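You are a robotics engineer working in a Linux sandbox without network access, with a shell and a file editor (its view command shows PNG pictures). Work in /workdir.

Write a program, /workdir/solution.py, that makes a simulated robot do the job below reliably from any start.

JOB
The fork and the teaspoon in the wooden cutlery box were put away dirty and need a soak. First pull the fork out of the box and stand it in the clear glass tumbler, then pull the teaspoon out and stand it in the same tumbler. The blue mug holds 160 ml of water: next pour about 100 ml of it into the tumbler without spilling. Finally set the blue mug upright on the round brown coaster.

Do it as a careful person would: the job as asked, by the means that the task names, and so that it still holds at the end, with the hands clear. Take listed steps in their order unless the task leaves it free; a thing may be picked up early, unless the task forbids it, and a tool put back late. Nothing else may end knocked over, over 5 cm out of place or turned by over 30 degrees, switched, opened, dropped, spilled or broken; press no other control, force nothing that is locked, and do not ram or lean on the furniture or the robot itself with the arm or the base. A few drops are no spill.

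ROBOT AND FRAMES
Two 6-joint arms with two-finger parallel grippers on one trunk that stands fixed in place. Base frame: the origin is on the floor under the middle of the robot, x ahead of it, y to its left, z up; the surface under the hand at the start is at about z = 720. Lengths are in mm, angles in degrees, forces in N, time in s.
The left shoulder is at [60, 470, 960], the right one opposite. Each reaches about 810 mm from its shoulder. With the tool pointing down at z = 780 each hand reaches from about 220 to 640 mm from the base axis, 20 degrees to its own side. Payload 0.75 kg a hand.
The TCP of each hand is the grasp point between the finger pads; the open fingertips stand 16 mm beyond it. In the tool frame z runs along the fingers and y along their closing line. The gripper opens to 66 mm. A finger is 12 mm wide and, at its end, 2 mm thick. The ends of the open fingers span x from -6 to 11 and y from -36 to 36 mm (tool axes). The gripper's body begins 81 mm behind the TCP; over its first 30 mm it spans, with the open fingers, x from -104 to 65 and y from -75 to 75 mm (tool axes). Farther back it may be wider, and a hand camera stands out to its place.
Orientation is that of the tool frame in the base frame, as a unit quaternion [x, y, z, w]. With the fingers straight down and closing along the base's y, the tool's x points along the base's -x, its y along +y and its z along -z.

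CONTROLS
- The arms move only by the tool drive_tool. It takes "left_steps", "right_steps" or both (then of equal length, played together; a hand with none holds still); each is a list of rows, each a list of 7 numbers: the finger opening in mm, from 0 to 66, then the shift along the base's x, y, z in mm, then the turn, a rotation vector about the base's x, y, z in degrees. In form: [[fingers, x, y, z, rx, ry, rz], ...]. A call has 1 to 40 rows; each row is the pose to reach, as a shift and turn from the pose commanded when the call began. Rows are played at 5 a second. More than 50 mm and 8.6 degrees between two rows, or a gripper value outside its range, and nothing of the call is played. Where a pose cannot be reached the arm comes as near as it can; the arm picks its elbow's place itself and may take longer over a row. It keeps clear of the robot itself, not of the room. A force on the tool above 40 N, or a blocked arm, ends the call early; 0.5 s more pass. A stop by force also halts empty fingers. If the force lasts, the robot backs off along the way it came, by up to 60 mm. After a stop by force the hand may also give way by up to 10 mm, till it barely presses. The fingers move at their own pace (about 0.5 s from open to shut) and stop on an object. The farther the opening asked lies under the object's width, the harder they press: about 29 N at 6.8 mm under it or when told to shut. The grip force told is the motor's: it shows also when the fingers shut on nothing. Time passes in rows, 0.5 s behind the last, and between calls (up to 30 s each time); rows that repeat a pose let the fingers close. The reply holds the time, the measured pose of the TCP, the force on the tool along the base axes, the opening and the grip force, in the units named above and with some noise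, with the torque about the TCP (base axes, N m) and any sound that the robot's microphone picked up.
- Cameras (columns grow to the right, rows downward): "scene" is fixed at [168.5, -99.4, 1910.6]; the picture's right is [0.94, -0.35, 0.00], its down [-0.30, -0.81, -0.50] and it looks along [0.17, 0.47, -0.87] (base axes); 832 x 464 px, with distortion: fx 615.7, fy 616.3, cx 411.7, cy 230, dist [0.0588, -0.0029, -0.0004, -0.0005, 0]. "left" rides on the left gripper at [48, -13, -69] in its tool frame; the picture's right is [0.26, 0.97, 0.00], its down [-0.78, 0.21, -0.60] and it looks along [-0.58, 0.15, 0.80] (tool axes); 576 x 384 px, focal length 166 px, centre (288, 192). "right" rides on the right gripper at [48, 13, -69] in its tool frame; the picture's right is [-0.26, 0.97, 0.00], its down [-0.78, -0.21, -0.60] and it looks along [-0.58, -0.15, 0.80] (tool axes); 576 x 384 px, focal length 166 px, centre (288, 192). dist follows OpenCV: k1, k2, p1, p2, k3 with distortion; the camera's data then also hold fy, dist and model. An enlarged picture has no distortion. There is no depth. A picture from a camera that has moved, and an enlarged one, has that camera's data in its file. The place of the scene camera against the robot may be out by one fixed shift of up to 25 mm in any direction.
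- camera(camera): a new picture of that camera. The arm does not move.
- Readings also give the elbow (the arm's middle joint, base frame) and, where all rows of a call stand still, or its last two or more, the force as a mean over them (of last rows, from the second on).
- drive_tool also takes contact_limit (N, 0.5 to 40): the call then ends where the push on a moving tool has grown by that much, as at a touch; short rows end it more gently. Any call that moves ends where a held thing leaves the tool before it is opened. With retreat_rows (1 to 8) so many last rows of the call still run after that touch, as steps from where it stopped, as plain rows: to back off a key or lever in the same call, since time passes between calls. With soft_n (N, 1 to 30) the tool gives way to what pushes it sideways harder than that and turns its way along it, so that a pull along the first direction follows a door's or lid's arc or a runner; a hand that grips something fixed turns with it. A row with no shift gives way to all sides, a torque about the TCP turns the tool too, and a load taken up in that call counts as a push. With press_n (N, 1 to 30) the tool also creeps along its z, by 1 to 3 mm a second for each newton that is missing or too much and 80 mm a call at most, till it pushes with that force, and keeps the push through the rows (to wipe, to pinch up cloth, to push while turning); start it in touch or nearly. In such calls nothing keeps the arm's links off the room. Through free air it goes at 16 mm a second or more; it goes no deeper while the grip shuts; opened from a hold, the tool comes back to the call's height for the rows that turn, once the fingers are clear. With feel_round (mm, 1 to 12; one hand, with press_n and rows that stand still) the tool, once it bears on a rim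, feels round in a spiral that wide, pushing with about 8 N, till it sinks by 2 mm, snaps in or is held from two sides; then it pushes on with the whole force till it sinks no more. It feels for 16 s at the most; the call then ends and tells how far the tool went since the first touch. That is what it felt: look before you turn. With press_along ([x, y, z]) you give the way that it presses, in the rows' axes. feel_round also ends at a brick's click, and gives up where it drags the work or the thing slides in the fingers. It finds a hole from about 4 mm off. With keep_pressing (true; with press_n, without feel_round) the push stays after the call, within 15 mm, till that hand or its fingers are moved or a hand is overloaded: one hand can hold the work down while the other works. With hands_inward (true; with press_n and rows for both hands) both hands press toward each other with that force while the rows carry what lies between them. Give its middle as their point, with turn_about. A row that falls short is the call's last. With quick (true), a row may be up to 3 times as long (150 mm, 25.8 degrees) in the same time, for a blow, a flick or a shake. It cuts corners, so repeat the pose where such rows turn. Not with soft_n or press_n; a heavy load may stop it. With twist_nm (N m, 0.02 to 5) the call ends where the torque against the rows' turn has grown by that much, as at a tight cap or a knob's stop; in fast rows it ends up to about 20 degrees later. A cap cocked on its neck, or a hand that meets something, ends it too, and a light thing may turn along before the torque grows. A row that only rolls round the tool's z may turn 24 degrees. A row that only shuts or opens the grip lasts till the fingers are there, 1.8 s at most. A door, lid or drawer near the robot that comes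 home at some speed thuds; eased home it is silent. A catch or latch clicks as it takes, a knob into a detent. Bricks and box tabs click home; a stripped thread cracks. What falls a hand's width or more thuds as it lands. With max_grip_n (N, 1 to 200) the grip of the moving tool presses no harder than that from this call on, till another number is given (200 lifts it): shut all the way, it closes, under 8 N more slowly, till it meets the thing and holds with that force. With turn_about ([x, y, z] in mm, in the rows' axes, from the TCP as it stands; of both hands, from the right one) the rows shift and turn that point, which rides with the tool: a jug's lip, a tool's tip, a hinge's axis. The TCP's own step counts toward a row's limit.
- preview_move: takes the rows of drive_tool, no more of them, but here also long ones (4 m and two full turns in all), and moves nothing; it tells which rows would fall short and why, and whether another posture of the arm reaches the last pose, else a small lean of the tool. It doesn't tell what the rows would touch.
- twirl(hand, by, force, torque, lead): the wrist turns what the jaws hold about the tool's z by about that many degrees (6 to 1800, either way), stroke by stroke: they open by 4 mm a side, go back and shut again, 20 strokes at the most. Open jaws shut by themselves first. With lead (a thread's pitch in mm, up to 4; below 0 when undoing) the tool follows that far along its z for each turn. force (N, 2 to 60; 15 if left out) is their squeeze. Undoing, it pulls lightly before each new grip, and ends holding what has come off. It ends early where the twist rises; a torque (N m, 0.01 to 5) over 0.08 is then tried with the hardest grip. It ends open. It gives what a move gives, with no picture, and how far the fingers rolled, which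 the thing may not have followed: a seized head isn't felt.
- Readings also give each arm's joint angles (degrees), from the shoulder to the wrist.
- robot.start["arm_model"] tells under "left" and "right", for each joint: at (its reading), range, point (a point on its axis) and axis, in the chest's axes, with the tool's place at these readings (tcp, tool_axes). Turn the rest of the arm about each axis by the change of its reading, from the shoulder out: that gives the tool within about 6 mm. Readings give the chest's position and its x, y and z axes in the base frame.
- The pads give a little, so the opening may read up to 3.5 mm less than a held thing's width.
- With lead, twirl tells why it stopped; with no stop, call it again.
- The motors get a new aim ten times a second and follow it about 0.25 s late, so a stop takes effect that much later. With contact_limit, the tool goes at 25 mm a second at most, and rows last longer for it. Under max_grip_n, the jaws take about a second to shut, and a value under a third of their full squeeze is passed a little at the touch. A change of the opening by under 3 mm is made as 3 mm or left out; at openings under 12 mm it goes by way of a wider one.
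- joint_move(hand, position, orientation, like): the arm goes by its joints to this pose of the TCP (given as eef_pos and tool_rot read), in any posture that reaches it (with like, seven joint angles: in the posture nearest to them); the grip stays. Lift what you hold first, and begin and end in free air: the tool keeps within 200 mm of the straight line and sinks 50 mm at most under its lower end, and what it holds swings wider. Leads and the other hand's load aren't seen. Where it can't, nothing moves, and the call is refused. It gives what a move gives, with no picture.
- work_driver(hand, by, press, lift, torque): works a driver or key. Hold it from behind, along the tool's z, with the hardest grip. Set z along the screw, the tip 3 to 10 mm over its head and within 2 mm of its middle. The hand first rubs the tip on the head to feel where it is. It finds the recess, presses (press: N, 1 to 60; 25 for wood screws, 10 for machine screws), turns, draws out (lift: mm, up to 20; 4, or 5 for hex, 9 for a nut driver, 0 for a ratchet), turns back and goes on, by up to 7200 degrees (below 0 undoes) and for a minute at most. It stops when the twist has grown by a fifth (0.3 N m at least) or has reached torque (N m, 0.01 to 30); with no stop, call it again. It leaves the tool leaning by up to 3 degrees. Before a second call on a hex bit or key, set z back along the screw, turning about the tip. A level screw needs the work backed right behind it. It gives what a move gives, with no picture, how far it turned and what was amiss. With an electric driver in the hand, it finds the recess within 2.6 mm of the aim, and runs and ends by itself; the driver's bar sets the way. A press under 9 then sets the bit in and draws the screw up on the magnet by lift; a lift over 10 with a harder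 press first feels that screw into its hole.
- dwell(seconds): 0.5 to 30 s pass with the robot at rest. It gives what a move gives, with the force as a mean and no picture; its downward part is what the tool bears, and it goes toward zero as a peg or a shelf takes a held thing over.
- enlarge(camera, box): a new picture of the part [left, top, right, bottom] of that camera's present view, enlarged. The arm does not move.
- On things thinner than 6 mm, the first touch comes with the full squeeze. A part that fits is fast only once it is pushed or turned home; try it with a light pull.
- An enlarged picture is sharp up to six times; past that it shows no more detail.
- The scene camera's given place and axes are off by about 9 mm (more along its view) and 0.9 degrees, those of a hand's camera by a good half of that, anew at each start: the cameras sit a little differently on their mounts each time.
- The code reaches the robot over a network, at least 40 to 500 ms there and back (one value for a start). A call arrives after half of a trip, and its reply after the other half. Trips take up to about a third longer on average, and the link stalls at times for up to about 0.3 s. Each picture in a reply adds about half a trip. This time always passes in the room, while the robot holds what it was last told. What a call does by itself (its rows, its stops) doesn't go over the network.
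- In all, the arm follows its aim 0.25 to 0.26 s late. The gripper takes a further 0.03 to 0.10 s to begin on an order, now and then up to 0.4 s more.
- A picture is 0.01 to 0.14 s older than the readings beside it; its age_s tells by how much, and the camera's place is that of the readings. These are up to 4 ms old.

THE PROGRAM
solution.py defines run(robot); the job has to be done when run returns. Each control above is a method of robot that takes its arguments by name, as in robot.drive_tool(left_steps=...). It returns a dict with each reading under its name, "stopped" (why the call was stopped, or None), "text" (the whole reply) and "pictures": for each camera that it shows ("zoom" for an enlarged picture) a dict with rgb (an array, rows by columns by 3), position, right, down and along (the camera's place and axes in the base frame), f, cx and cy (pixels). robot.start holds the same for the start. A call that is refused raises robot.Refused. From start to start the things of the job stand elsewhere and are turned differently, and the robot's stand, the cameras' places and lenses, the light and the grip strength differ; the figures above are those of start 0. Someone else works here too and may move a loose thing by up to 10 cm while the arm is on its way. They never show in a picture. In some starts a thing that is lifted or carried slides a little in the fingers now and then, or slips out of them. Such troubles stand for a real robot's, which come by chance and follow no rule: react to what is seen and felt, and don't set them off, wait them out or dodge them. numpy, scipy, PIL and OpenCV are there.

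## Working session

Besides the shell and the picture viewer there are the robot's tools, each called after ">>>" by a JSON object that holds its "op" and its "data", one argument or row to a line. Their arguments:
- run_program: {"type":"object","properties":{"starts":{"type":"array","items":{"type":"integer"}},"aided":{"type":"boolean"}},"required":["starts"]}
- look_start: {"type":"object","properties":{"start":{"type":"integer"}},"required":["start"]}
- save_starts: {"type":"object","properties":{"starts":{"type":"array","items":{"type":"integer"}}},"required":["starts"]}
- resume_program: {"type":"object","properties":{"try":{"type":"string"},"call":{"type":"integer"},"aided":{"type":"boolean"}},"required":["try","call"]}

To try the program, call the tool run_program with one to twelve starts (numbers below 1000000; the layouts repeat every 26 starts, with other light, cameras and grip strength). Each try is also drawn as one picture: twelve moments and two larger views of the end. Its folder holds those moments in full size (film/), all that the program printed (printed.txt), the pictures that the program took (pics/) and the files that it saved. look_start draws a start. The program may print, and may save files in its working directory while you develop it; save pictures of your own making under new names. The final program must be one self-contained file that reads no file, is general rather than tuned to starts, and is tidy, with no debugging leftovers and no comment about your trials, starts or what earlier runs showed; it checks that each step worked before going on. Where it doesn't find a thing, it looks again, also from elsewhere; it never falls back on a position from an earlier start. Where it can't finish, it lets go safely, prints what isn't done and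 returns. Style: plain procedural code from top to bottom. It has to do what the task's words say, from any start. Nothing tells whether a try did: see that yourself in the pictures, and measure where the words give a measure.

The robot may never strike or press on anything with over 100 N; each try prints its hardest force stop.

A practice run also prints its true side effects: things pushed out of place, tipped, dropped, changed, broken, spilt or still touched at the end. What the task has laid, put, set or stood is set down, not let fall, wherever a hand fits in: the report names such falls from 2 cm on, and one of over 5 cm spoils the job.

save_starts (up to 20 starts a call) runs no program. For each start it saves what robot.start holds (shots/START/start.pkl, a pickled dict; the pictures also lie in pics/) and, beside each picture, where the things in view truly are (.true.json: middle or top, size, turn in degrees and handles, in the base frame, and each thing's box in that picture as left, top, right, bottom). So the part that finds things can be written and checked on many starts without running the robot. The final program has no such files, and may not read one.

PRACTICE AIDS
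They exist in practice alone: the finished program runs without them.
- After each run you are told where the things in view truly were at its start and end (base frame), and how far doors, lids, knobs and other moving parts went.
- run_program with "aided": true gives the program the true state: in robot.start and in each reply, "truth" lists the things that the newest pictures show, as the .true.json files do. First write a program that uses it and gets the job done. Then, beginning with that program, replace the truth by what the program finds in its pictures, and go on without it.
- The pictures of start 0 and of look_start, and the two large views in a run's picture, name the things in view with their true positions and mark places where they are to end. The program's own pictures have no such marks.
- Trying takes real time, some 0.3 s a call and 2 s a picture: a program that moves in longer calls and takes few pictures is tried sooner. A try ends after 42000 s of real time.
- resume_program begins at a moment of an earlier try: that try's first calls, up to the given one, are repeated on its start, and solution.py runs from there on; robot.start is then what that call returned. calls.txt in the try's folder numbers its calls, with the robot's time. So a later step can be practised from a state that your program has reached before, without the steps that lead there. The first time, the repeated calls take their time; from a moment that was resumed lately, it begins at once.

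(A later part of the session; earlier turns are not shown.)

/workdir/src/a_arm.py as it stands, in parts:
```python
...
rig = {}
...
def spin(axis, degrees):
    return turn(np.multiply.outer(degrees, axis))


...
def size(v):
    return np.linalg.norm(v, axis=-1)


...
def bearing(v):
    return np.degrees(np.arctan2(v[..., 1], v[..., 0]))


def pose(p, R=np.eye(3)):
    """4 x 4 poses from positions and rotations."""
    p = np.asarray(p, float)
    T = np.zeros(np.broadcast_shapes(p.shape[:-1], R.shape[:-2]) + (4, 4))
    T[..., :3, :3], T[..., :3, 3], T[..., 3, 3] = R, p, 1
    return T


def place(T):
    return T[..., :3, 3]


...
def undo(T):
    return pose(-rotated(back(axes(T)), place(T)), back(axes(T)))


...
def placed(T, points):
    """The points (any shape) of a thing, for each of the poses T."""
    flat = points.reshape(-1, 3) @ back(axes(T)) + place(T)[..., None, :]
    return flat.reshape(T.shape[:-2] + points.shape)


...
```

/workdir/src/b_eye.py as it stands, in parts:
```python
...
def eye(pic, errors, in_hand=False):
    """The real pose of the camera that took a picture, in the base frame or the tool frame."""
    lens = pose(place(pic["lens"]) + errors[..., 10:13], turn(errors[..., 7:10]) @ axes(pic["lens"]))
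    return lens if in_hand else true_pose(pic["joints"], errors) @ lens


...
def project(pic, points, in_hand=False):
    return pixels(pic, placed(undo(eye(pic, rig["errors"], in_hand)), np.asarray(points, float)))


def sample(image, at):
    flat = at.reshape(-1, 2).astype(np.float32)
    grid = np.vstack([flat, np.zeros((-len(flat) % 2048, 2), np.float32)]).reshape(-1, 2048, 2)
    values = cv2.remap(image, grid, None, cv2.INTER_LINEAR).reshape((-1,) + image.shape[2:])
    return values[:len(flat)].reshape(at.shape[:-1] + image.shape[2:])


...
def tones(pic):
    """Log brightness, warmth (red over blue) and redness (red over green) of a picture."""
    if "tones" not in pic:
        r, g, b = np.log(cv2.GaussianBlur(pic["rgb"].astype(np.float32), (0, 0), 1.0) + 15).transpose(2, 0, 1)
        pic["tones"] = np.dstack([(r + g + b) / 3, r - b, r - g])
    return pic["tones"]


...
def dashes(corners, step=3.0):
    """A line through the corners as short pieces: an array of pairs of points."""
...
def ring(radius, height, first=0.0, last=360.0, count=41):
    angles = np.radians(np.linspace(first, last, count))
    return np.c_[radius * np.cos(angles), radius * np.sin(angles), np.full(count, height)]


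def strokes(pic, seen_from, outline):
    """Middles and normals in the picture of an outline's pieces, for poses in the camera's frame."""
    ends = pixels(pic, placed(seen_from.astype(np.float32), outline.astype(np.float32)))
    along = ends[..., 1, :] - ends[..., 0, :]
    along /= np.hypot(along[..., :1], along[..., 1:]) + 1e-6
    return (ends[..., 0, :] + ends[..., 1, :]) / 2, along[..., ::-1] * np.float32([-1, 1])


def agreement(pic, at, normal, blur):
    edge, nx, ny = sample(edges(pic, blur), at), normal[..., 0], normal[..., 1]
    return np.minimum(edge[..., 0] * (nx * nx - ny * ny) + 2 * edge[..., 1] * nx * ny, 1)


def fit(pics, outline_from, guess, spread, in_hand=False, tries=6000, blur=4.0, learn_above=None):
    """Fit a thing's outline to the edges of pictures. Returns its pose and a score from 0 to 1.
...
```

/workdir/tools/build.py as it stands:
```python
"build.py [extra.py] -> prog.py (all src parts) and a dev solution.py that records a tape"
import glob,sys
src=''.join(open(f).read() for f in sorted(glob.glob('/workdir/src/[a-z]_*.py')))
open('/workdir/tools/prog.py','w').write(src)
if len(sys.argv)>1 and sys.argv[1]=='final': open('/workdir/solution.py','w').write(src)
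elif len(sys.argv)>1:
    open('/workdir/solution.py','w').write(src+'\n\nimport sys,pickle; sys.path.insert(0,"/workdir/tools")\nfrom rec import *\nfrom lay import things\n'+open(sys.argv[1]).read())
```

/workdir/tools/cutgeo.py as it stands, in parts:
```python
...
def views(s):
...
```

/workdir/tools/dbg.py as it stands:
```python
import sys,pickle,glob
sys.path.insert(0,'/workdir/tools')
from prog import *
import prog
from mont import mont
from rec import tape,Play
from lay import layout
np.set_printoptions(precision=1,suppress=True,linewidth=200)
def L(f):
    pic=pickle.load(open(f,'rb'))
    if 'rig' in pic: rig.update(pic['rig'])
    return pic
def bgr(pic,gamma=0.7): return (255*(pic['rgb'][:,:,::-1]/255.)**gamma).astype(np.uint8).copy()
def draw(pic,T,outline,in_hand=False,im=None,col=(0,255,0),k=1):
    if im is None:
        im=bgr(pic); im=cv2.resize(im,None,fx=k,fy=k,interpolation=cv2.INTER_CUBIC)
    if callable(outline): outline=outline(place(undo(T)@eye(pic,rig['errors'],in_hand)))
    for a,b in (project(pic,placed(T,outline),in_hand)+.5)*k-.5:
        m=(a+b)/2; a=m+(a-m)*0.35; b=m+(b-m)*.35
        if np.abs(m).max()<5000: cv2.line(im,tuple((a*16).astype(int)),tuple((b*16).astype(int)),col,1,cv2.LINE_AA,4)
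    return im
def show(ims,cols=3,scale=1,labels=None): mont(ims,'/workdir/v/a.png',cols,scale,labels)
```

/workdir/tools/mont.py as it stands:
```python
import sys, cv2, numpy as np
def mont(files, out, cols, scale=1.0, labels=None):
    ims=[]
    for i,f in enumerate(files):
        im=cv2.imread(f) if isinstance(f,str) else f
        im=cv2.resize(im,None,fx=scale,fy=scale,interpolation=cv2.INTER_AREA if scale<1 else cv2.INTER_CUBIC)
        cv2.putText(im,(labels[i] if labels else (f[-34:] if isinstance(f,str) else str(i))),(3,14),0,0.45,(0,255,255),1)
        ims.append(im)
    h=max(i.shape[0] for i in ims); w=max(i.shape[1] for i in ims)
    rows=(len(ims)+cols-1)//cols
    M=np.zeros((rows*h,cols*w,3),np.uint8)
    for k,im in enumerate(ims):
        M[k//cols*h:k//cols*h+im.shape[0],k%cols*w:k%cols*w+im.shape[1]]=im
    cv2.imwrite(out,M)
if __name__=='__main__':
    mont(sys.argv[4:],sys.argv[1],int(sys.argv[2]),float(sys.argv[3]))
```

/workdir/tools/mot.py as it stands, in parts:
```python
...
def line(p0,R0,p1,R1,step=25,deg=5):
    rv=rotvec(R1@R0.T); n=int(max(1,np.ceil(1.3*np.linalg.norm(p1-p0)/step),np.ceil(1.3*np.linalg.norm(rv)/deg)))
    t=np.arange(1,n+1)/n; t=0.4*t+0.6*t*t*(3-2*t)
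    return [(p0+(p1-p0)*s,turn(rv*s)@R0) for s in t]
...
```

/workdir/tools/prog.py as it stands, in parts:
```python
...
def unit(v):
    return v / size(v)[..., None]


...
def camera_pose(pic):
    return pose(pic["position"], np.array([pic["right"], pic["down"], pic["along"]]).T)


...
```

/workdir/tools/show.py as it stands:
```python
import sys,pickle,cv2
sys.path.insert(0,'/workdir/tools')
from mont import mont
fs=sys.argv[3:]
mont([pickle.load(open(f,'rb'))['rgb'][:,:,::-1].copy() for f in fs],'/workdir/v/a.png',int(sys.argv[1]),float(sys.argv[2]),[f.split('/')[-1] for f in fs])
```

>>> {"op": "run_program", "data": {
  "starts": [0,5],
  "aided": true
}}

```text
start 0: the program ran to its end; ended at 95 s after 68 calls; force stops 0; side effects: none; picture: runs/015_start0/film.png
truly, at the start (base frame, mm): fork middle [621.0, 496.0, 804.0], turned 96.0 degrees; tumbler middle [307.0, 390.0, 766.0], turned -58.0 degrees; teaspoon middle [669.0, 487.0, 784.0], turned -86.0 degrees; mug middle [272.0, 622.0, 767.0], turned 57.0 degrees; coaster middle [447.0, 511.0, 723.0], turned 102.0 degrees; kettle lid middle [416.0, 215.0, 935.0], turned to -0.0 degrees (shut 0.0, open 82.0); silver pickup picture middle [454.0, -413.0, 720.0], its own corners [[326.0, -317.0, 720.0], [327.0, -512.0, 720.0], [582.0, -510.0, 720.0], [581.0, -315.0, 720.0]], 100% lying open; purple brochure page middle [475.0, -423.0, 720.0], its own corners [[336.0, -530.0, 720.0], [625.0, -516.0, 720.0], [615.0, -316.0, 720.0], [326.0, -331.0, 721.0]], 100% lying open; black pickup picture middle [487.0, -427.0, 721.0], its own corners [[349.0, -546.0, 720.0], [644.0, -518.0, 720.0], [625.0, -309.0, 720.0], [329.0, -337.0, 721.0]], 100% lying open; lid middle [448.0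, 777.0, 873.0], turned -75.0 degrees; kettle middle [394.0, 200.0, 835.0], turned -145.0 degrees; large picture frame middle [475.0, -737.0, 727.0], turned 98.0 degrees; grey frame glass middle [475.0, -737.0, 727.0], turned 98.0 degrees; spotted backing board middle [475.0, -737.0, 724.0], turned 98.0 degrees
truly, at the end (base frame, mm): fork middle [621.0, 496.0, 804.0], turned 96.0 degrees; tumbler middle [307.0, 390.0, 766.0], turned -58.0 degrees; teaspoon middle [669.0, 487.0, 784.0], turned -86.0 degrees; mug middle [272.0, 622.0, 767.0], turned 57.0 degrees; coaster middle [447.0, 511.0, 723.0], turned 102.0 degrees; lid middle [448.0, 777.0, 873.0], turned -75.0 degrees; coffee jar middle [448.0, 777.0, 801.0], turned -75.0 degrees; mug middle [288.0, 875.0, 767.0], turned -85.0 degrees; lid middle [464.0, 920.0, 930.0], turned -85.0 degrees; water bottle middle [464.0, 920.0, 826.0], turned -85.0 degrees; sugar bowl lid middle [596.0, 751.0, 796.0], turned -65.0 degrees; sugar bowl middle [596.0, 751.0, 752.0], turned -65.0 degrees; kettle lid middle [416.0, 215.0, 935.0], turned to -0.0 degrees (shut 0.0, open 82.0); cutlery box middle [646.0, 475.0, 767.0], turned -85.0 degrees; silver pickup picture middle [454.0, -413.0, 720.0], its own corners [[326.0, -317.0, 720.0], [327.0, -512.0, 720.0], [582.0, -510.0, 720.0], [581.0, -315.0, 720.0]], 100% lying open
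truly, parts that move: kettle lid turns from 0 (shut) to 82 (open) degrees: -0 at the start, -0 to -0 on the way, -0 at the end; kettle switch turns from 0 (shut) to 14 (open) degrees: -0 at the start, -0 to -0 on the way, -0 at the end
fingers 0.87776613 [ 0.   0.   0.   0.   0.   0.   0.  -0.2 -0.1 -0.2  4.2  5.3 -0.5]
box 0.65 [656.4 476.2 720. ] [-0.   0.   4.4] [-0.  -0.2 -0.   1.1 -1.4  0.8 -0.9] [0.  0.5 0.5 0.7 0.7 1.4 3.5]
box 0.66 [656.8 483.2 720. ] [ 0.1 -0.   6.1] [-0.  -0.2 -0.1  1.6 -1.2 -0.9 -1.3] [0.  0.5 0.5 0.4 0.7 0.5 3.3]
box 0.67 [654.8 481.8 719.9] [-0.1  0.1  6.6] [-0.  -0.5 -0.5  1.9 -0.6 -1.2 -4.7] [0.  0.4 0.5 0.2 0.5 0.4 2.5]
skip [  2.8 -11.6 133.7 -10.3  12.   -9.1]
box 0.56 [653.8 480.2 719.7] [ 0.1 -0.   6.2] [-0.  -0.7 -0.2  1.7 -0.5 -1.  -4.5] [0.  0.4 0.4 0.2 0.4 0.4 2.4]

start 5: the program ran to its end; ended at 119 s after 68 calls; force stops 0; side effects: none; picture: runs/015_start5/film.png
truly, at the start (base frame, mm): fork middle [602.0, -111.0, 804.0], turned 96.0 degrees; tumbler middle [303.0, -107.0, 766.0], turned -179.0 degrees; teaspoon middle [651.0, -120.0, 784.0], turned -86.0 degrees; mug middle [258.0, 127.0, 767.0], turned -164.0 degrees; coaster middle [413.0, -36.0, 723.0], turned 107.0 degrees; kettle lid middle [396.0, -364.0, 935.0], turned to -0.0 degrees (shut 0.0, open 82.0); lid middle [427.0, 169.0, 873.0], turned -74.0 degrees; coffee jar middle [427.0, 169.0, 801.0], turned -74.0 degrees; lid middle [443.0, 311.0, 930.0], turned -84.0 degrees; kettle middle [374.0, -379.0, 835.0], turned -144.0 degrees; mug middle [267.0, 265.0, 767.0], turned -84.0 degrees; water bottle middle [443.0, 311.0, 826.0], turned -84.0 degrees; kettle base middle [399.0, -362.0, 730.0], turned -84.0 degrees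; kettle switch middle [313.0, -424.0, 757.0], turned to -0.0 degrees (shut 0.0, open 14.0); sugar bowl lid middle [576.0, 144.0, 796.0], turned -64.0 degrees; cutlery box middle [628.0, -133.0, 767.0], turned -84.0 degrees
truly, at the end (base frame, mm): fork middle [602.0, -111.0, 804.0], turned 96.0 degrees; tumbler middle [303.0, -107.0, 766.0], turned -179.0 degrees; teaspoon middle [651.0, -120.0, 784.0], turned -86.0 degrees; mug middle [258.0, 127.0, 767.0], turned -164.0 degrees; coaster middle [413.0, -36.0, 723.0], turned 107.0 degrees; lid middle [427.0, 169.0, 873.0], turned -74.0 degrees; coffee jar middle [427.0, 169.0, 801.0], turned -74.0 degrees; mug middle [267.0, 265.0, 767.0], turned -84.0 degrees; lid middle [443.0, 311.0, 930.0], turned -84.0 degrees; water bottle middle [443.0, 311.0, 826.0], turned -84.0 degrees; sugar bowl lid middle [576.0, 144.0, 796.0], turned -64.0 degrees; sugar bowl middle [576.0, 144.0, 752.0], turned -64.0 degrees; lid middle [570.0, 304.0, 827.0], turned -79.0 degrees; tea tin middle [570.0, 304.0, 776.0], turned -79.0 degrees
truly, parts that move: kettle lid turns from 0 (shut) to 82 (open) degrees: -0 at the start, -0 to -0 on the way, -0 at the end; kettle switch turns from 0 (shut) to 14 (open) degrees: -0 at the start, -0 to -0 on the way, -0 at the end
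fingers 0.8115671 [ 0.   0.   0.   0.   0.   0.   0.  -0.3  0.3  0.8  1.2 -5.4  1.9]
box 0.63 [ 622.9 -117.4  720. ] [-0.  -0.   6.5] [-0.  -0.1  0.   2.6  1.2  3.9  1.1] [0.  0.5 0.5 0.7 0.7 1.4 3.7]
box 0.67 [ 621.3 -116.7  720.1] [0.1 0.1 6.7] [-0.  -0.1 -0.1  2.4  1.2  4.2 -0. ] [0.  0.4 0.5 0.3 0.7 0.6 3.6]
box 0.66 [ 624.4 -119.3  720. ] [-0.1 -0.   6.2] [-0.  -0.2 -0.2  2.5  1.4  4.3 -1.7] [0.  0.4 0.5 0.2 0.6 0.4 2.9]
skip [ 32.7   0.6 119.5  -8.6  11.4 -17.1]
box 0.62 [ 623.  -121.   719.9] [ 0.  -0.   5.6] [-0.  -0.3 -0.2  2.5  1.6  4.2 -1.8] [0.  0.4 0.4 0.2 0.5 0.4 2.9]
```

```bash
cd /workdir; python3 tools/show.py 3 1 runs/015_start5/0[2-7]*.pkl; cp v/a.png v/b.png; python3 tools/show.py 4 0.85 runs/015_start5/1[2-9]*.pkl runs/015_start5/2*.pkl
```

```text
(no output)
```

View /workdir/v/b.png

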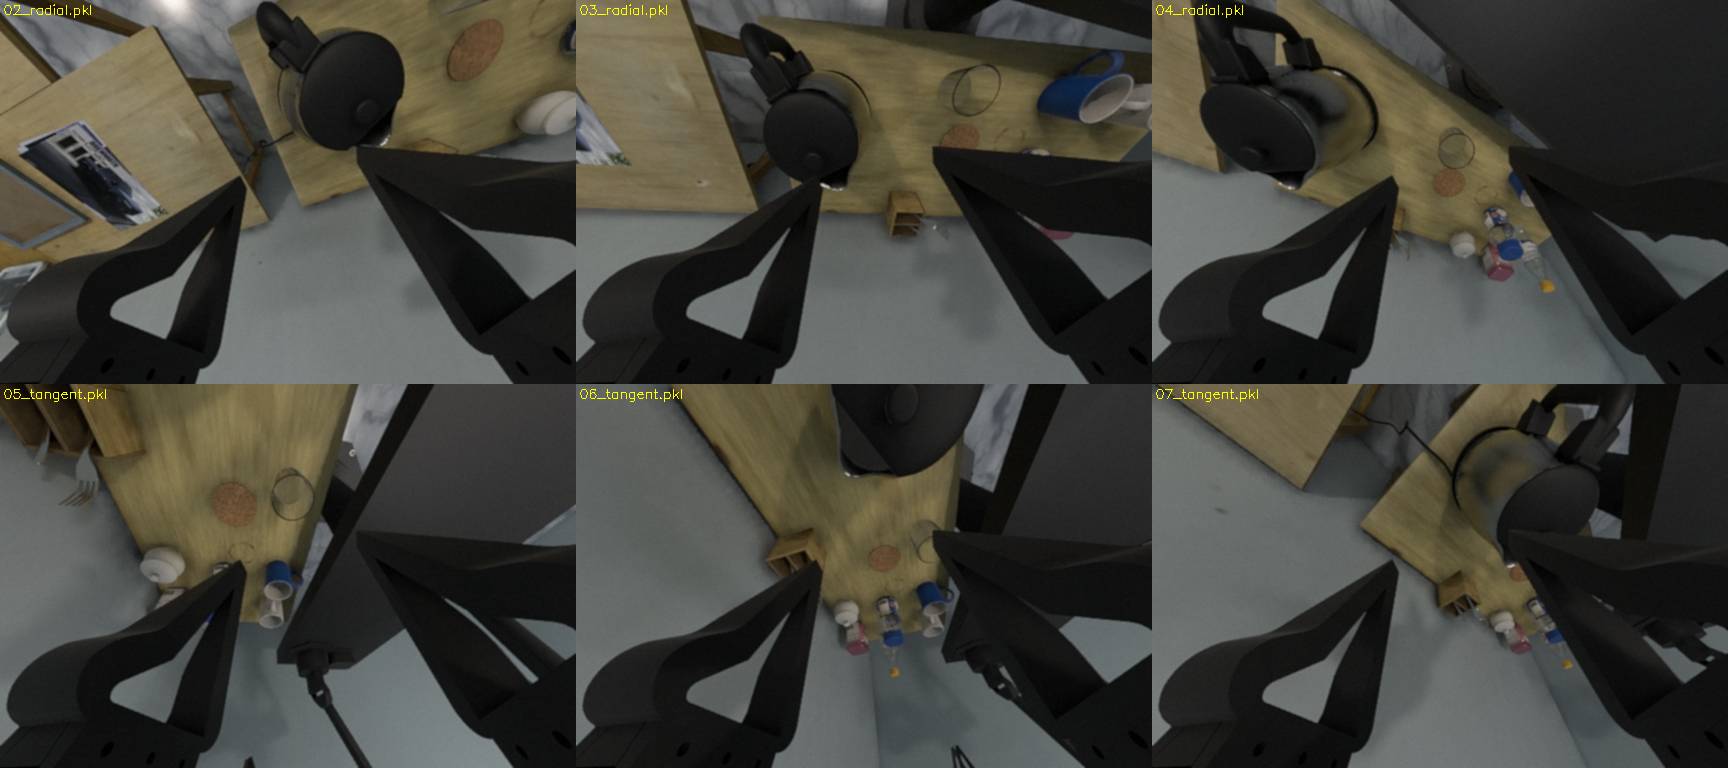

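View /workdir/v/a.png

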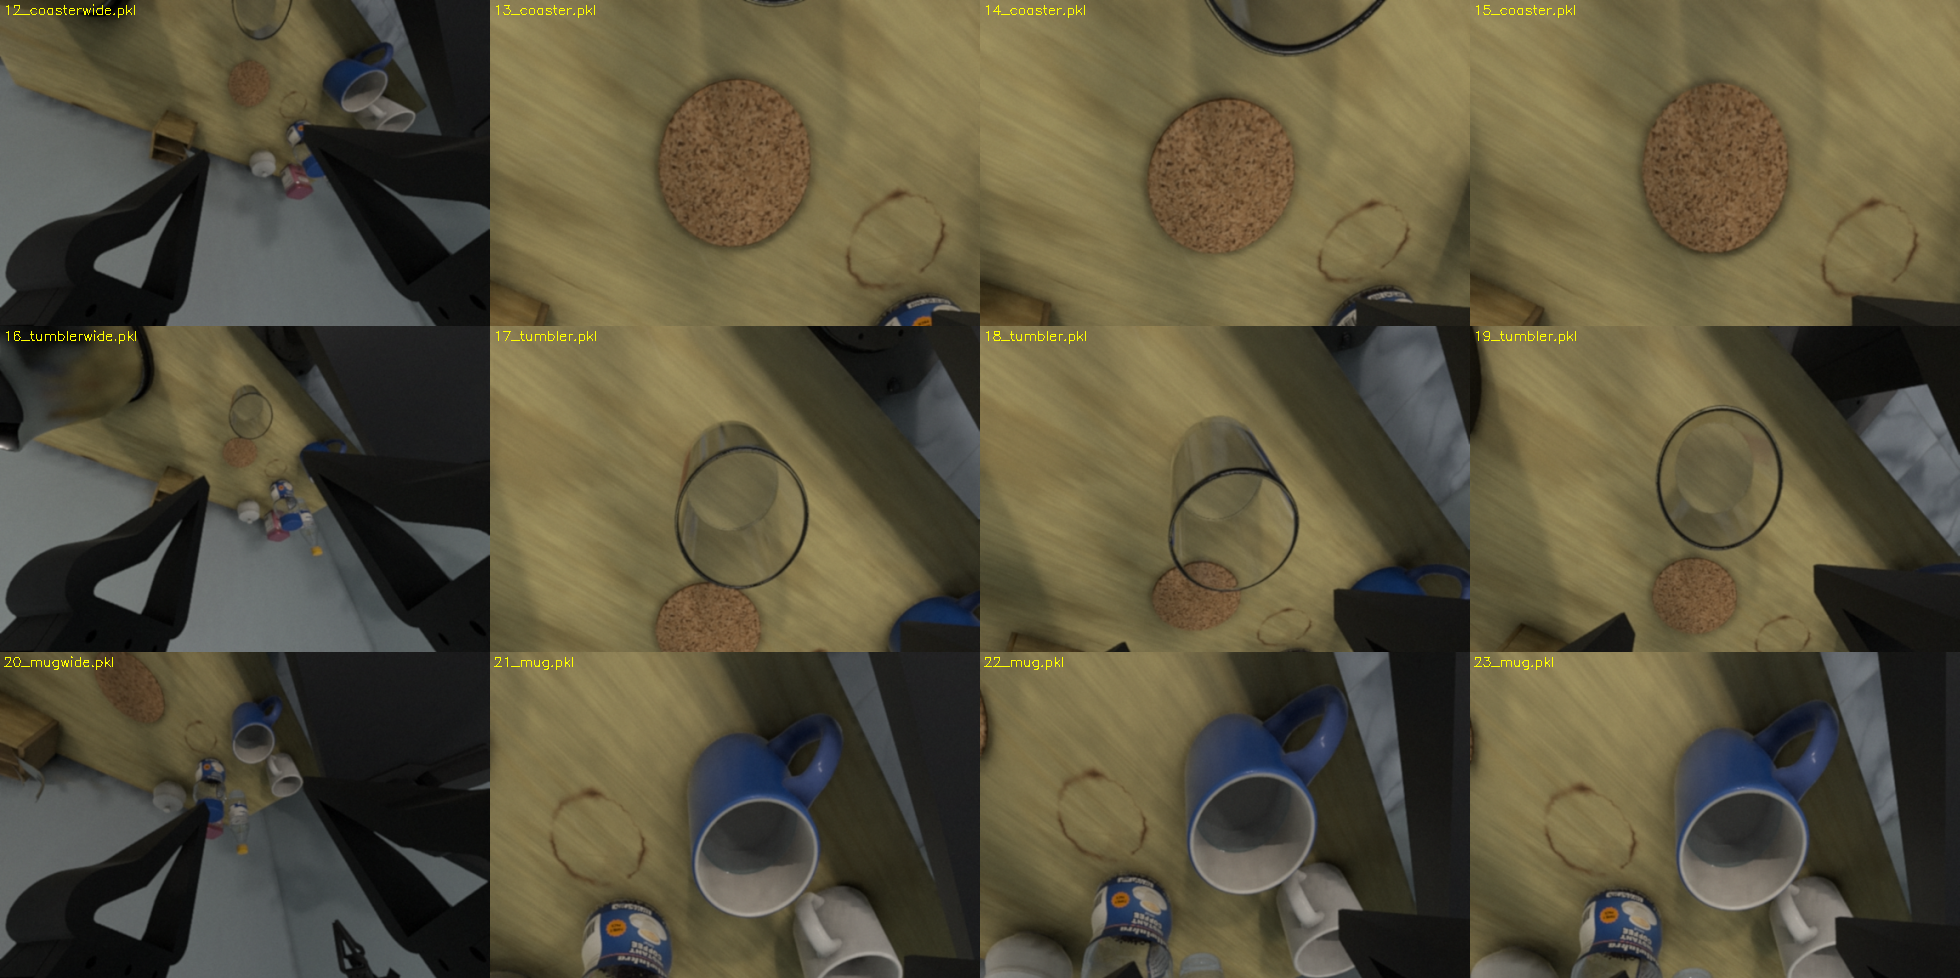

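```bash
cd /workdir; cat > v/t4.py <<'E'
import sys; sys.path.insert(0,'tools')
from dbg import *
def pieces(p): return np.stack([p[:-1],p[1:]],1)
ims=[];lab=[]
for s in (0,5):
  for name,r0,z0 in (('tumbler',39,92),('mug',37,95),('coaster',50,6)):
    pics=[L(f) for f in sorted(glob.glob(f'runs/015_start{s}/*_{name}.pkl'))]
    Ts=[]
    for p in pics:
        T,sc=fit([p],lambda v:pieces(ring(r0,z0)),pose([*p['at'][:2],720]),[8,8,3,.3,.3,.01]); Ts.append(T); print(s,name,place(T),'%.2f'%sc,place(undo(T)@eye(p,rig['errors'])))
    if name=='coaster': continue
    rs=np.arange(24,44,0.125); zs=np.arange(100,-4,-0.25); acc=np.zeros((len(zs),len(rs)))
    for p,T in zip(pics,Ts):
        M=undo(eye(p,rig['errors']))@T
        for i,z in enumerate(zs):
            o=pieces(ring(1,0))[None]*rs[:,None,None,None]+[0,0,z]
            acc[i]+=agreement(p,*strokes(p,M,o),0.7).mean(-1)/len(pics)
    im=cv2.applyColorMap(np.clip(acc*400,0,255).astype(np.uint8),cv2.COLORMAP_INFERNO); im=cv2.resize(im,None,fx=2,fy=2)
    for r in range(24,44,2): cv2.putText(im,str(r),(int((r-24)*16)-6,im.shape[0]-3),0,.35,(255,255,255)); cv2.line(im,((r-24)*16,im.shape[0]-22),((r-24)*16,im.shape[0]-14),(255,255,255))
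    for z in range(0,100,10): cv2.putText(im,'-'+str(z),(0,int((100-z)*8)+3),0,.35,(255,255,255))
    ims.append(im); lab.append(name)
show(ims,4,1,lab)
E
python3 v/t4.py; cp v/a.png v/b.png; python3 tools/show.py 3 1 runs/015_start0/*_tumbler.pkl runs/015_start0/*_mug.pkl
```

```text
0 tumbler [311.5 392.6 721.6] 0.82 [-109.2   31.6  358.4]
0 tumbler [315.  393.3 718.6] 0.84 [-118.3   34.1  258.9]
0 tumbler [313.3 392.4 719.2] 0.89 [-41.7  11.1 283.8]
0 mug [263.3 610.1 722.1] 0.75 [-88.1 -69.4 369.2]
0 mug [269.  614.3 716.5] 0.87 [-99.8 -76.1 270.7]
0 mug [265.2 609.7 721.7] 0.74 [-33.5 -26.5 291. ]
0 coaster [451.4 515.4 721. ] 0.72 [-131.2  -22.1  370.9]
0 coaster [452.3 516.2 720.8] 0.71 [-148.5  -25.2  267.7]
0 coaster [452.2 515.8 719.4] 0.76 [-53.8  -6.3 299.4]
5 tumbler [292.  -96.  717.6] 0.86 [-58.7 -93.7 358.5]
5 tumbler [291.1 -99.8 722. ] 0.84 [-59.5 -97.6 252.7]
5 tumbler [292.3 -97.5 719.1] 0.89 [-17.  -32.9 284.2]
5 mug [261.6 144.1 716.2] 0.86 [ -50.  -156.4  348.5]
5 mug [260.8 142.6 717.1] 0.86 [ -27.6 -113.6  268.4]
5 mug [260.6 142.6 717.3] 0.86 [ -30.6 -114.3  265.7]
5 coaster [402.5 -25.1 721.7] 0.74 [ -80.4 -100.4  366.4]
5 coaster [401.8 -26.5 723.7] 0.69 [ -86.4 -116.3  260.9]
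5 coaster [402.  -25.6 718.8] 0.72 [-27.8 -40.2 302.2]
```

View /workdir/v/b.png

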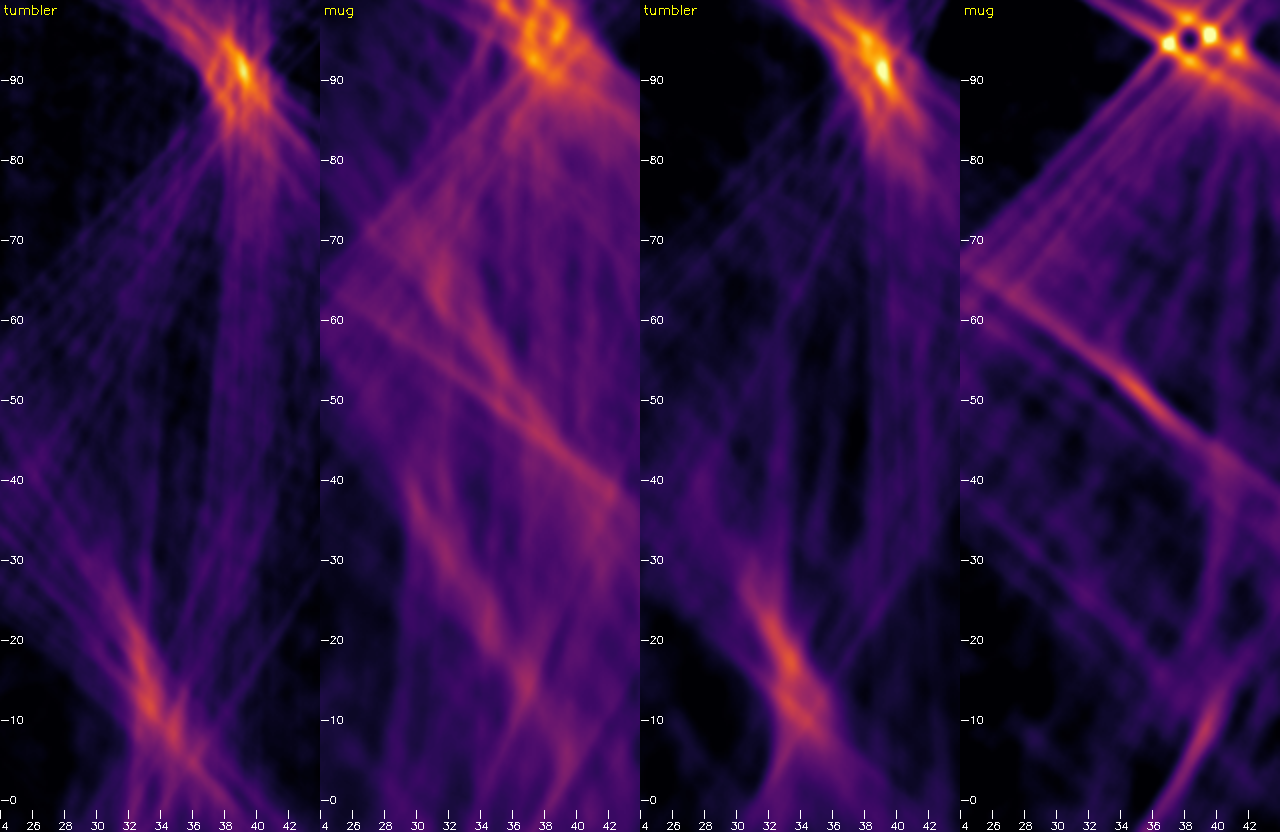

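View /workdir/v/a.png

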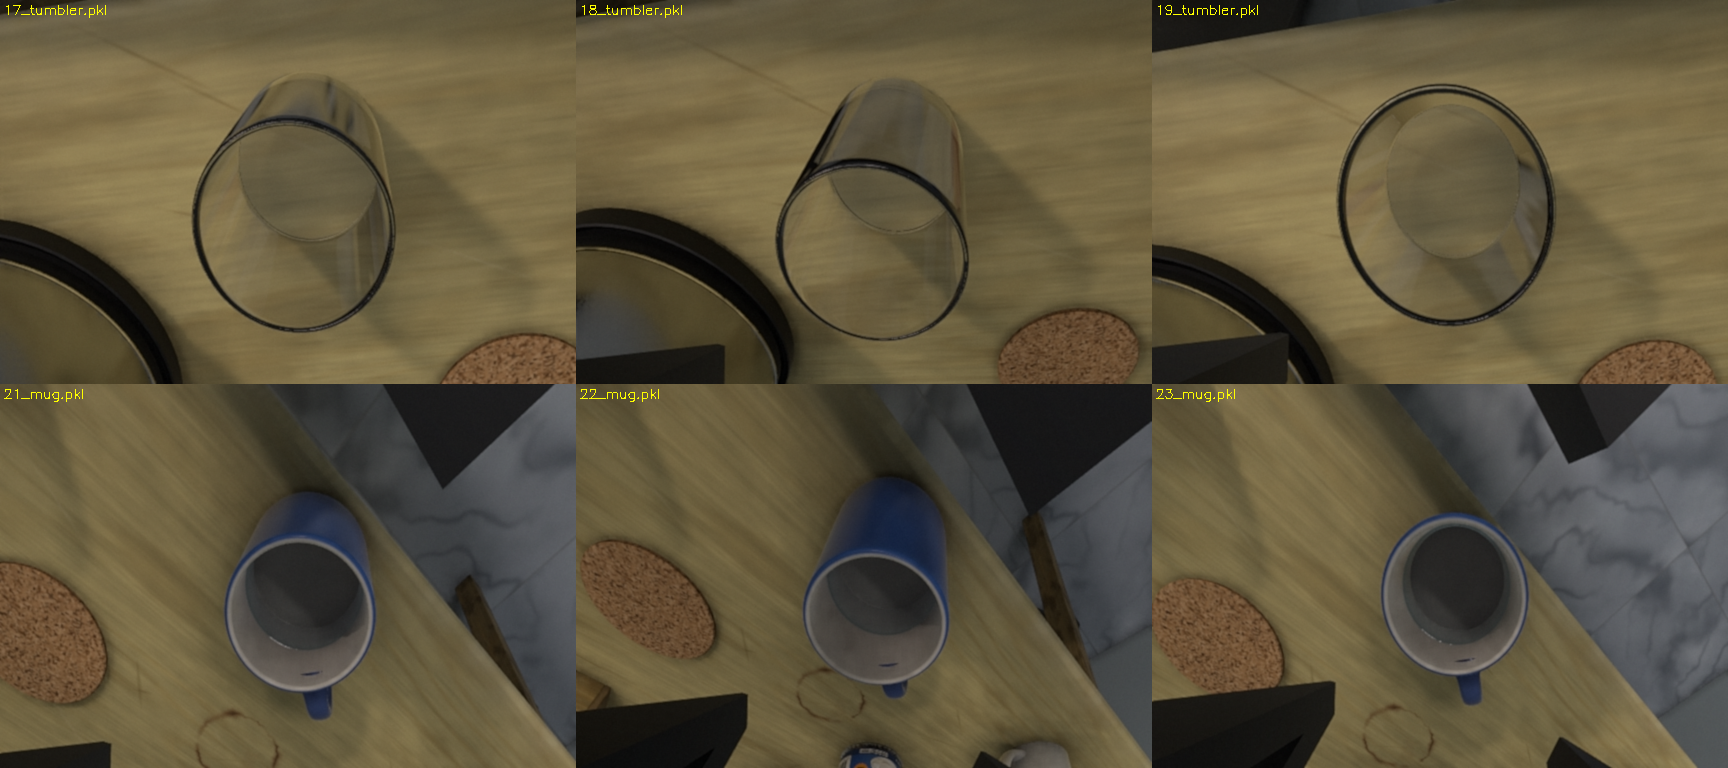

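```bash
cd /workdir; python3 - <<'E'
s=open('/workdir/src/b_eye.py').read()
s=s.replace('''    return np.c_[radius * np.cos(angles), radius * np.sin(angles), np.full(count, height)]
''','''    points = np.c_[radius * np.cos(angles), radius * np.sin(angles), np.full(count, height)]
    return np.stack([points[:-1], points[1:]], 1)


def flanks(viewer, low, high):
    """The two side outlines of a round body between two (radius, height) levels, and its near foot."""
    toward, half = bearing(viewer), np.degrees(np.arccos(min(high[0] / size(viewer[:2]), 1)))
    if half < 55:
        return np.zeros((0, 2, 3))
    lines = [dashes([spin(Z, toward + side * half) @ [r, 0, z] for r, z in (low, high)], 6) for side in (1, -1)]
    return np.concatenate(lines + [ring(low[0] - 1, low[1] - 5, toward - 0.7 * half, toward + 0.7 * half, 14)])
''')
open('/workdir/src/b_eye.py','w').write(s)
E
python3 tools/build.py; cat > v/t4.py <<'E'
import sys; sys.path.insert(0,'tools')
from dbg import *
def mug_o(v): return np.concatenate([ring(35.2,93.8),ring(37.3,95),ring(39,93.3),flanks(v,(39,12),(39,88))])
def tum_o(v): return np.concatenate([ring(39.6,90.8),ring(37.6,91),ring(33.5,11),flanks(v,(36,8),(39.3,85))])
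ims=[];lab=[];un=[];ov=[]
for s in (0,5):
  for name,o in (('tumbler',tum_o),('mug',mug_o)):
    pics=[L(f) for f in sorted(glob.glob(f'runs/015_start{s}/*_{name}.pkl'))]
    Ts=[]
    for p in pics:
        T,sc=fit([p],o,pose([*p['at'][:2],720]),[8,8,1,.3,.3,.01]); Ts.append(T); print(s,name,place(T),'%.2f'%sc)
        ov.append(draw(p,T,o,k=2)[100:700,330:900])
        if name=='mug':
            a0=bearing(place(undo(T)@eye(p,rig['errors'])))
            a,z=np.meshgrid(np.radians(a0+np.arange(0,360,0.66)),np.arange(96,0,-.33))
            uv=project(p,placed(T,np.dstack([35*np.cos(a),35*np.sin(a),z]))); t=sample(tones(p),uv)
            u=np.vstack([sample(bgr(p,.6),uv),np.repeat(np.clip((t[...,1:2]-np.median(t[...,1]))*900+128,0,255).astype(np.uint8),3,2)])
            for zz in range(10,100,10): cv2.putText(u,'-'+str(zz),(0,int((96-zz)/.33)+3),0,.35,(0,255,255))
            un.append(u)
    rs=np.arange(24,44,0.125); zs=np.arange(100,-4,-0.25); acc=np.zeros((len(zs),len(rs)))
    for p,T in zip(pics,Ts):
        M=undo(eye(p,rig['errors']))@T
        for i,z in enumerate(zs):
            oo=ring(1,0)[None]*rs[:,None,None,None]+[0,0,z]
            acc[i]+=agreement(p,*strokes(p,M,oo),0.7).mean(-1)/len(pics)
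    im=cv2.applyColorMap(np.clip(acc*400,0,255).astype(np.uint8),cv2.COLORMAP_INFERNO); im=cv2.resize(im,None,fx=2,fy=2)
    for r in range(24,44,2): cv2.putText(im,str(r),(int((r-24)*16)-6,im.shape[0]-3),0,.35,(255,255,255)); cv2.line(im,((r-24)*16,im.shape[0]-22),((r-24)*16,im.shape[0]-14),(255,255,255))
    for z in range(0,100,10): cv2.putText(im,'-'+str(z),(0,int((100-z)*8)+3),0,.35,(255,255,255))
    ims.append(im); lab.append(name)
mont(ims,'v/b.png',4,1,lab); mont(un,'v/c.png',3,1); mont(ov,'v/a.png',6,.55)
E
python3 v/t4.py
```

```text
0 tumbler [312.  392.4 720.2] 0.67
0 tumbler [312.9 392.9 720.2] 0.65
0 tumbler [314.1 391.9 719.3] 0.71
0 mug [264.8 610.6 720.7] 0.69
0 mug [264.8 611.4 720.6] 0.68
0 mug [263.5 610.4 722. ] 0.79
5 tumbler [292.4 -97.5 720.6] 0.63
5 tumbler [292.8 -97.9 720.7] 0.60
5 tumbler [292.4 -97.3 718.8] 0.74
5 mug [261.1 141.7 722.5] 0.63
5 mug [260.9 141.8 722. ] 0.64
5 mug [260.8 141.9 722. ] 0.63
```

View /workdir/v/b.png

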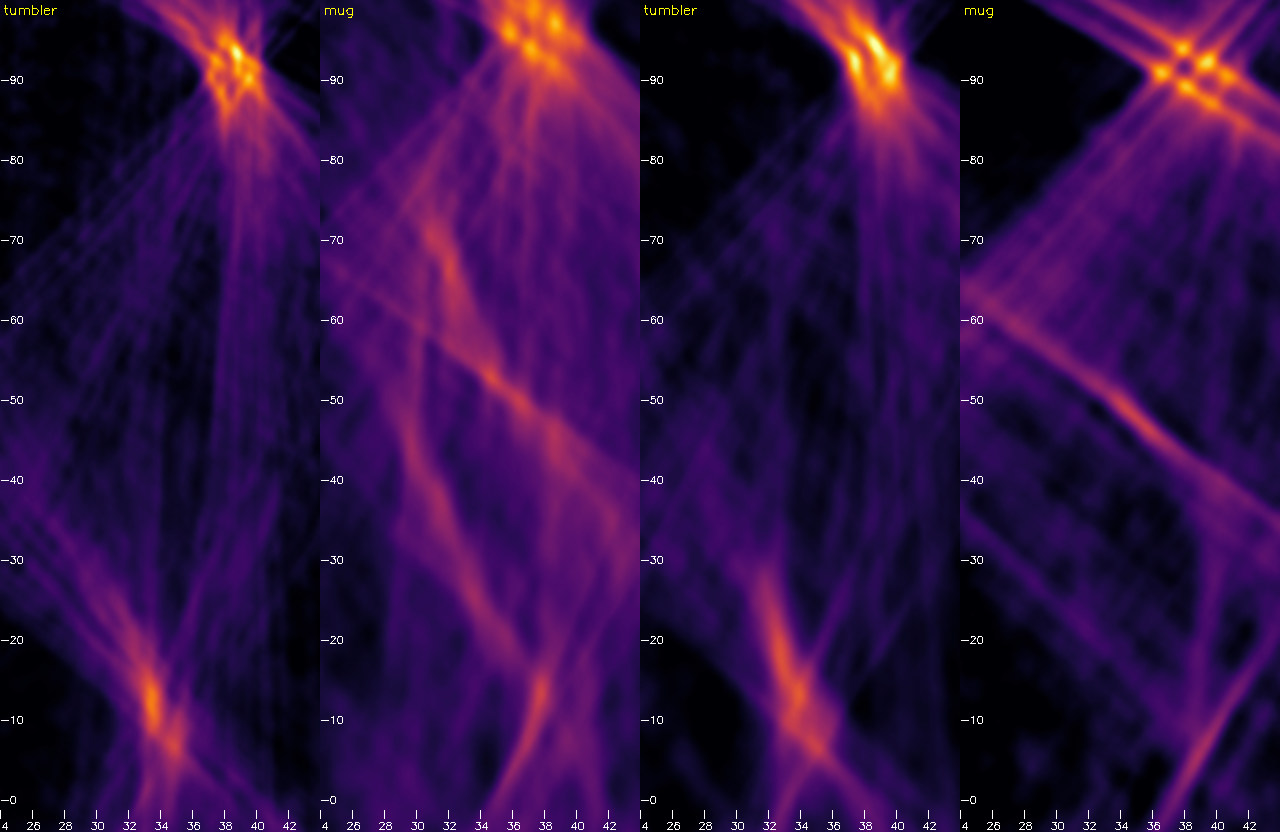

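View /workdir/v/c.png

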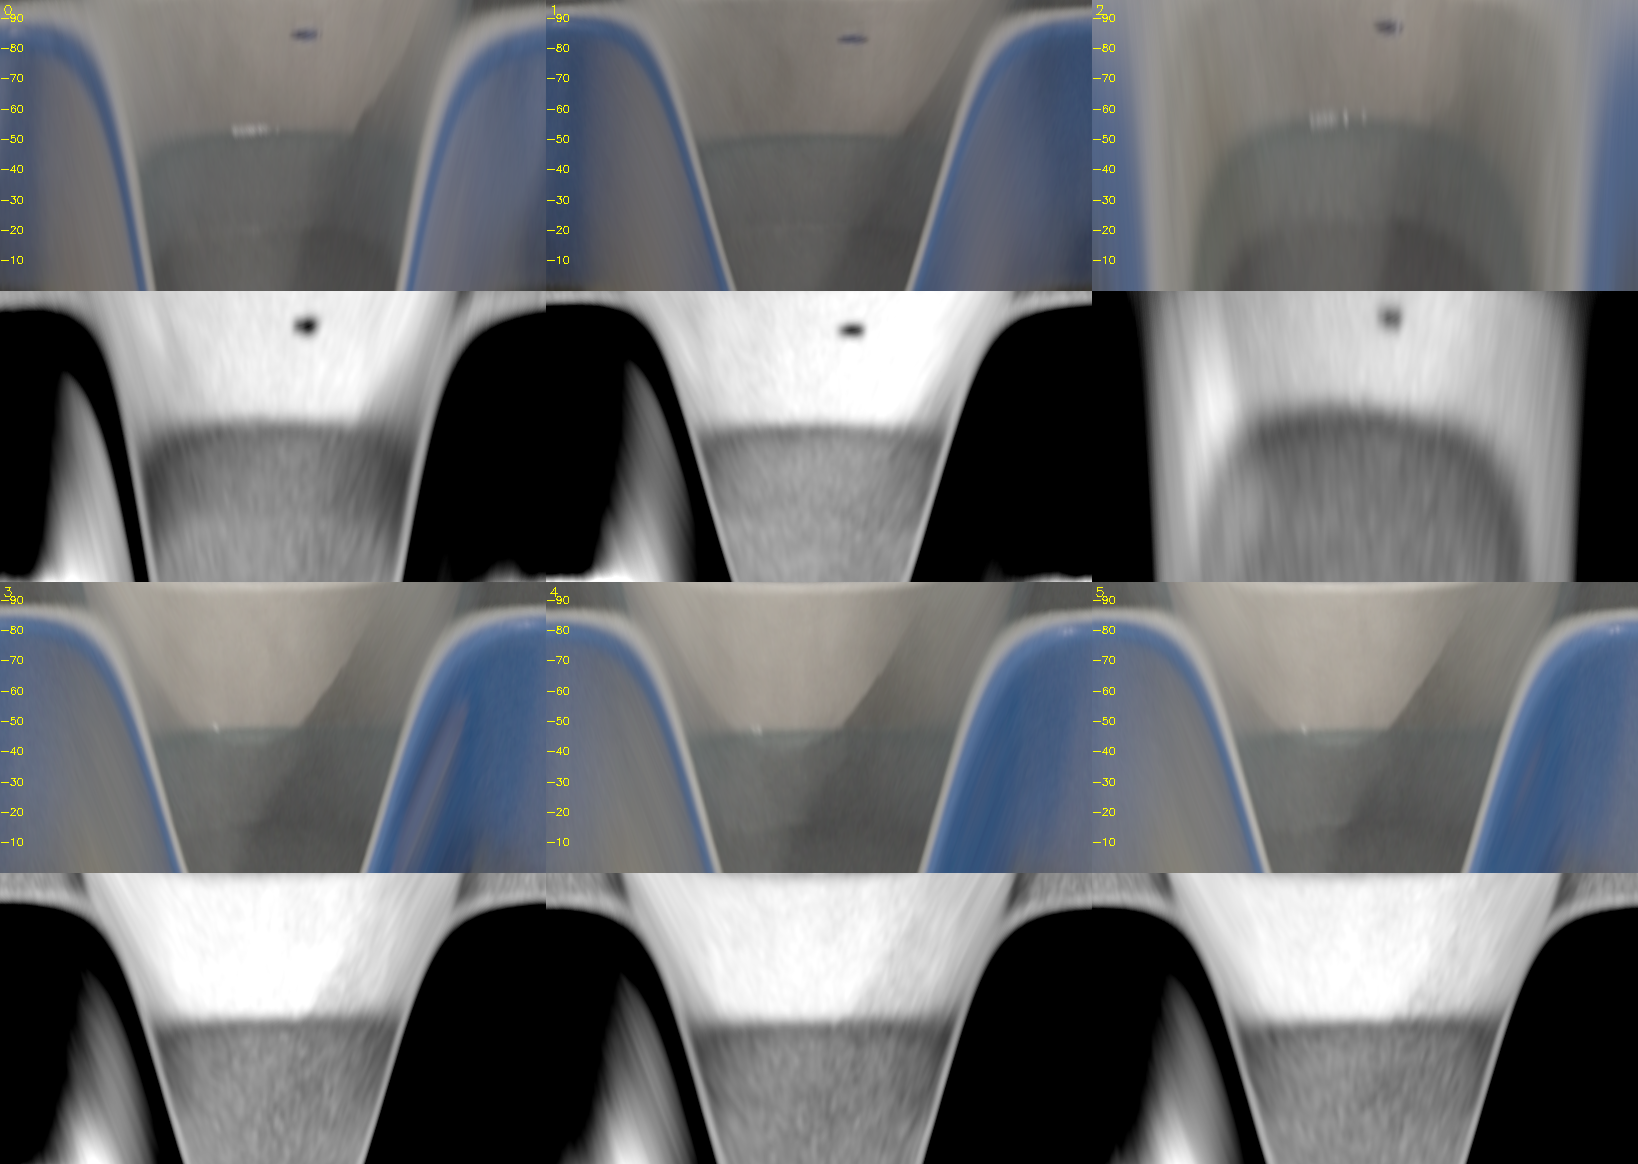

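```bash
cd /workdir
cat > v/t5.py <<'E'
import sys; sys.path.insert(0,'tools')
import cutgeo
from dbg import *
V=[p for s in (7,14,20,0,3) for p in cutgeo.views(s)]
for p in V: p['M']=undo(camera_pose(p))
def line(nodes,x0):
    n=np.array(nodes,float); return np.concatenate([dashes(np.c_[x0+s*n[:,2],n[:,0],n[:,1]],2.5) for s in(1,-1)])
def tines(nodes,x0):
    n=np.array(nodes,float); return np.concatenate([dashes(np.c_[x0+s*n[:,2],n[:,0],n[:,1]],2.5) for s in(1,-1,1/3,-1/3)])
def score(o,blur): return np.mean([agreement(p,*strokes(p,p['M'],o),blur).sum() for p in V])/len(o)
def opt(nodes,x0,f):
    nodes=np.array(nodes,float); t=np.gradient(nodes[:,:2],axis=0); t=unit(t); nrm=t[:,::-1]*[-1,1]
    for blur,st in((2.5,1),(1.5,.5),(1.2,.3)):
      for it in range(2):
        for i in range(len(nodes)):
            c=[nodes[i]+np.r_[nrm[i]*a,b] for a,b in((0,0),(st,0),(-st,0),(0,st/2),(0,-st/2))]; sc=[]
            for k in c: n2=nodes.copy(); n2[i]=k; sc.append(score(f(n2,x0),blur))
            nodes[i]=c[np.argmax(sc)]
        x0=max((x0,x0+st/2,x0-st/2),key=lambda x:score(f(nodes,x),blur))
    print(x0,score(f(nodes,x0),1.2),nodes.round(1).tolist()); return f(nodes,x0)
a=opt([(-10,37,5),(5,56,4),(20,76,3),(32,92,2.5),(38,97.5,3.5),(48,104,8),(57,109,11),(65,114,11.5)],-24,line)
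b=opt([(65,114,10.5),(72,120,10.5),(77,128,10.5),(81,142,10),(83,160,9)],-24,tines)
c=opt([(5,56,2),(18,73,2.5),(30,88,3.3),(38,99,4),(45,110,4.5),(50,122,4.5)],23.5,line)
ims=[]
for p in [V[i] for i in (2,12,13,31,48,51)]:
    im=cv2.resize(bgr(p),None,fx=2,fy=2,interpolation=cv2.INTER_CUBIC)
    at,_=strokes(p,p['M'],np.concatenate([a,b,c])); at=(at+.5)*2-.5
    for u in at: cv2.circle(im,tuple(u.round().astype(int)),1,(0,255,0),-1)
    m=np.clip(at.mean(0).astype(int),[280,230],[872,538]); ims.append(im[m[1]-230:m[1]+230,m[0]-280:m[0]+280])
show(ims,3)
E
time python3 v/t5.py
```

```text
-23.0 0.47833017 [[-12.4, 38.9, 4.7], [4.4, 56.4, 4.9], [20.8, 75.4, 4.3], [31.8, 92.1, 2.9], [37.4, 98.3, 4.5], [47.0, 105.7, 8.8], [56.5, 109.9, 12.3], [64.5, 114.8, 12.8]]
-24.5 0.60633487 [[65.1, 113.8, 11.2], [71.8, 120.2, 11.2], [76.7, 128.1, 10.2], [80.2, 142.1, 9.9], [83.0, 160.0, 10.5]]
24.35 0.5369232 [[2.1, 58.2, 2.0], [17.8, 73.2, 1.4], [29.0, 88.8, 4.0], [38.0, 99.0, 4.2], [45.9, 109.5, 4.6], [52.0, 121.2, 4.8]]
real	0m11.052s
user	0m9.459s
sys	0m1.766s
```

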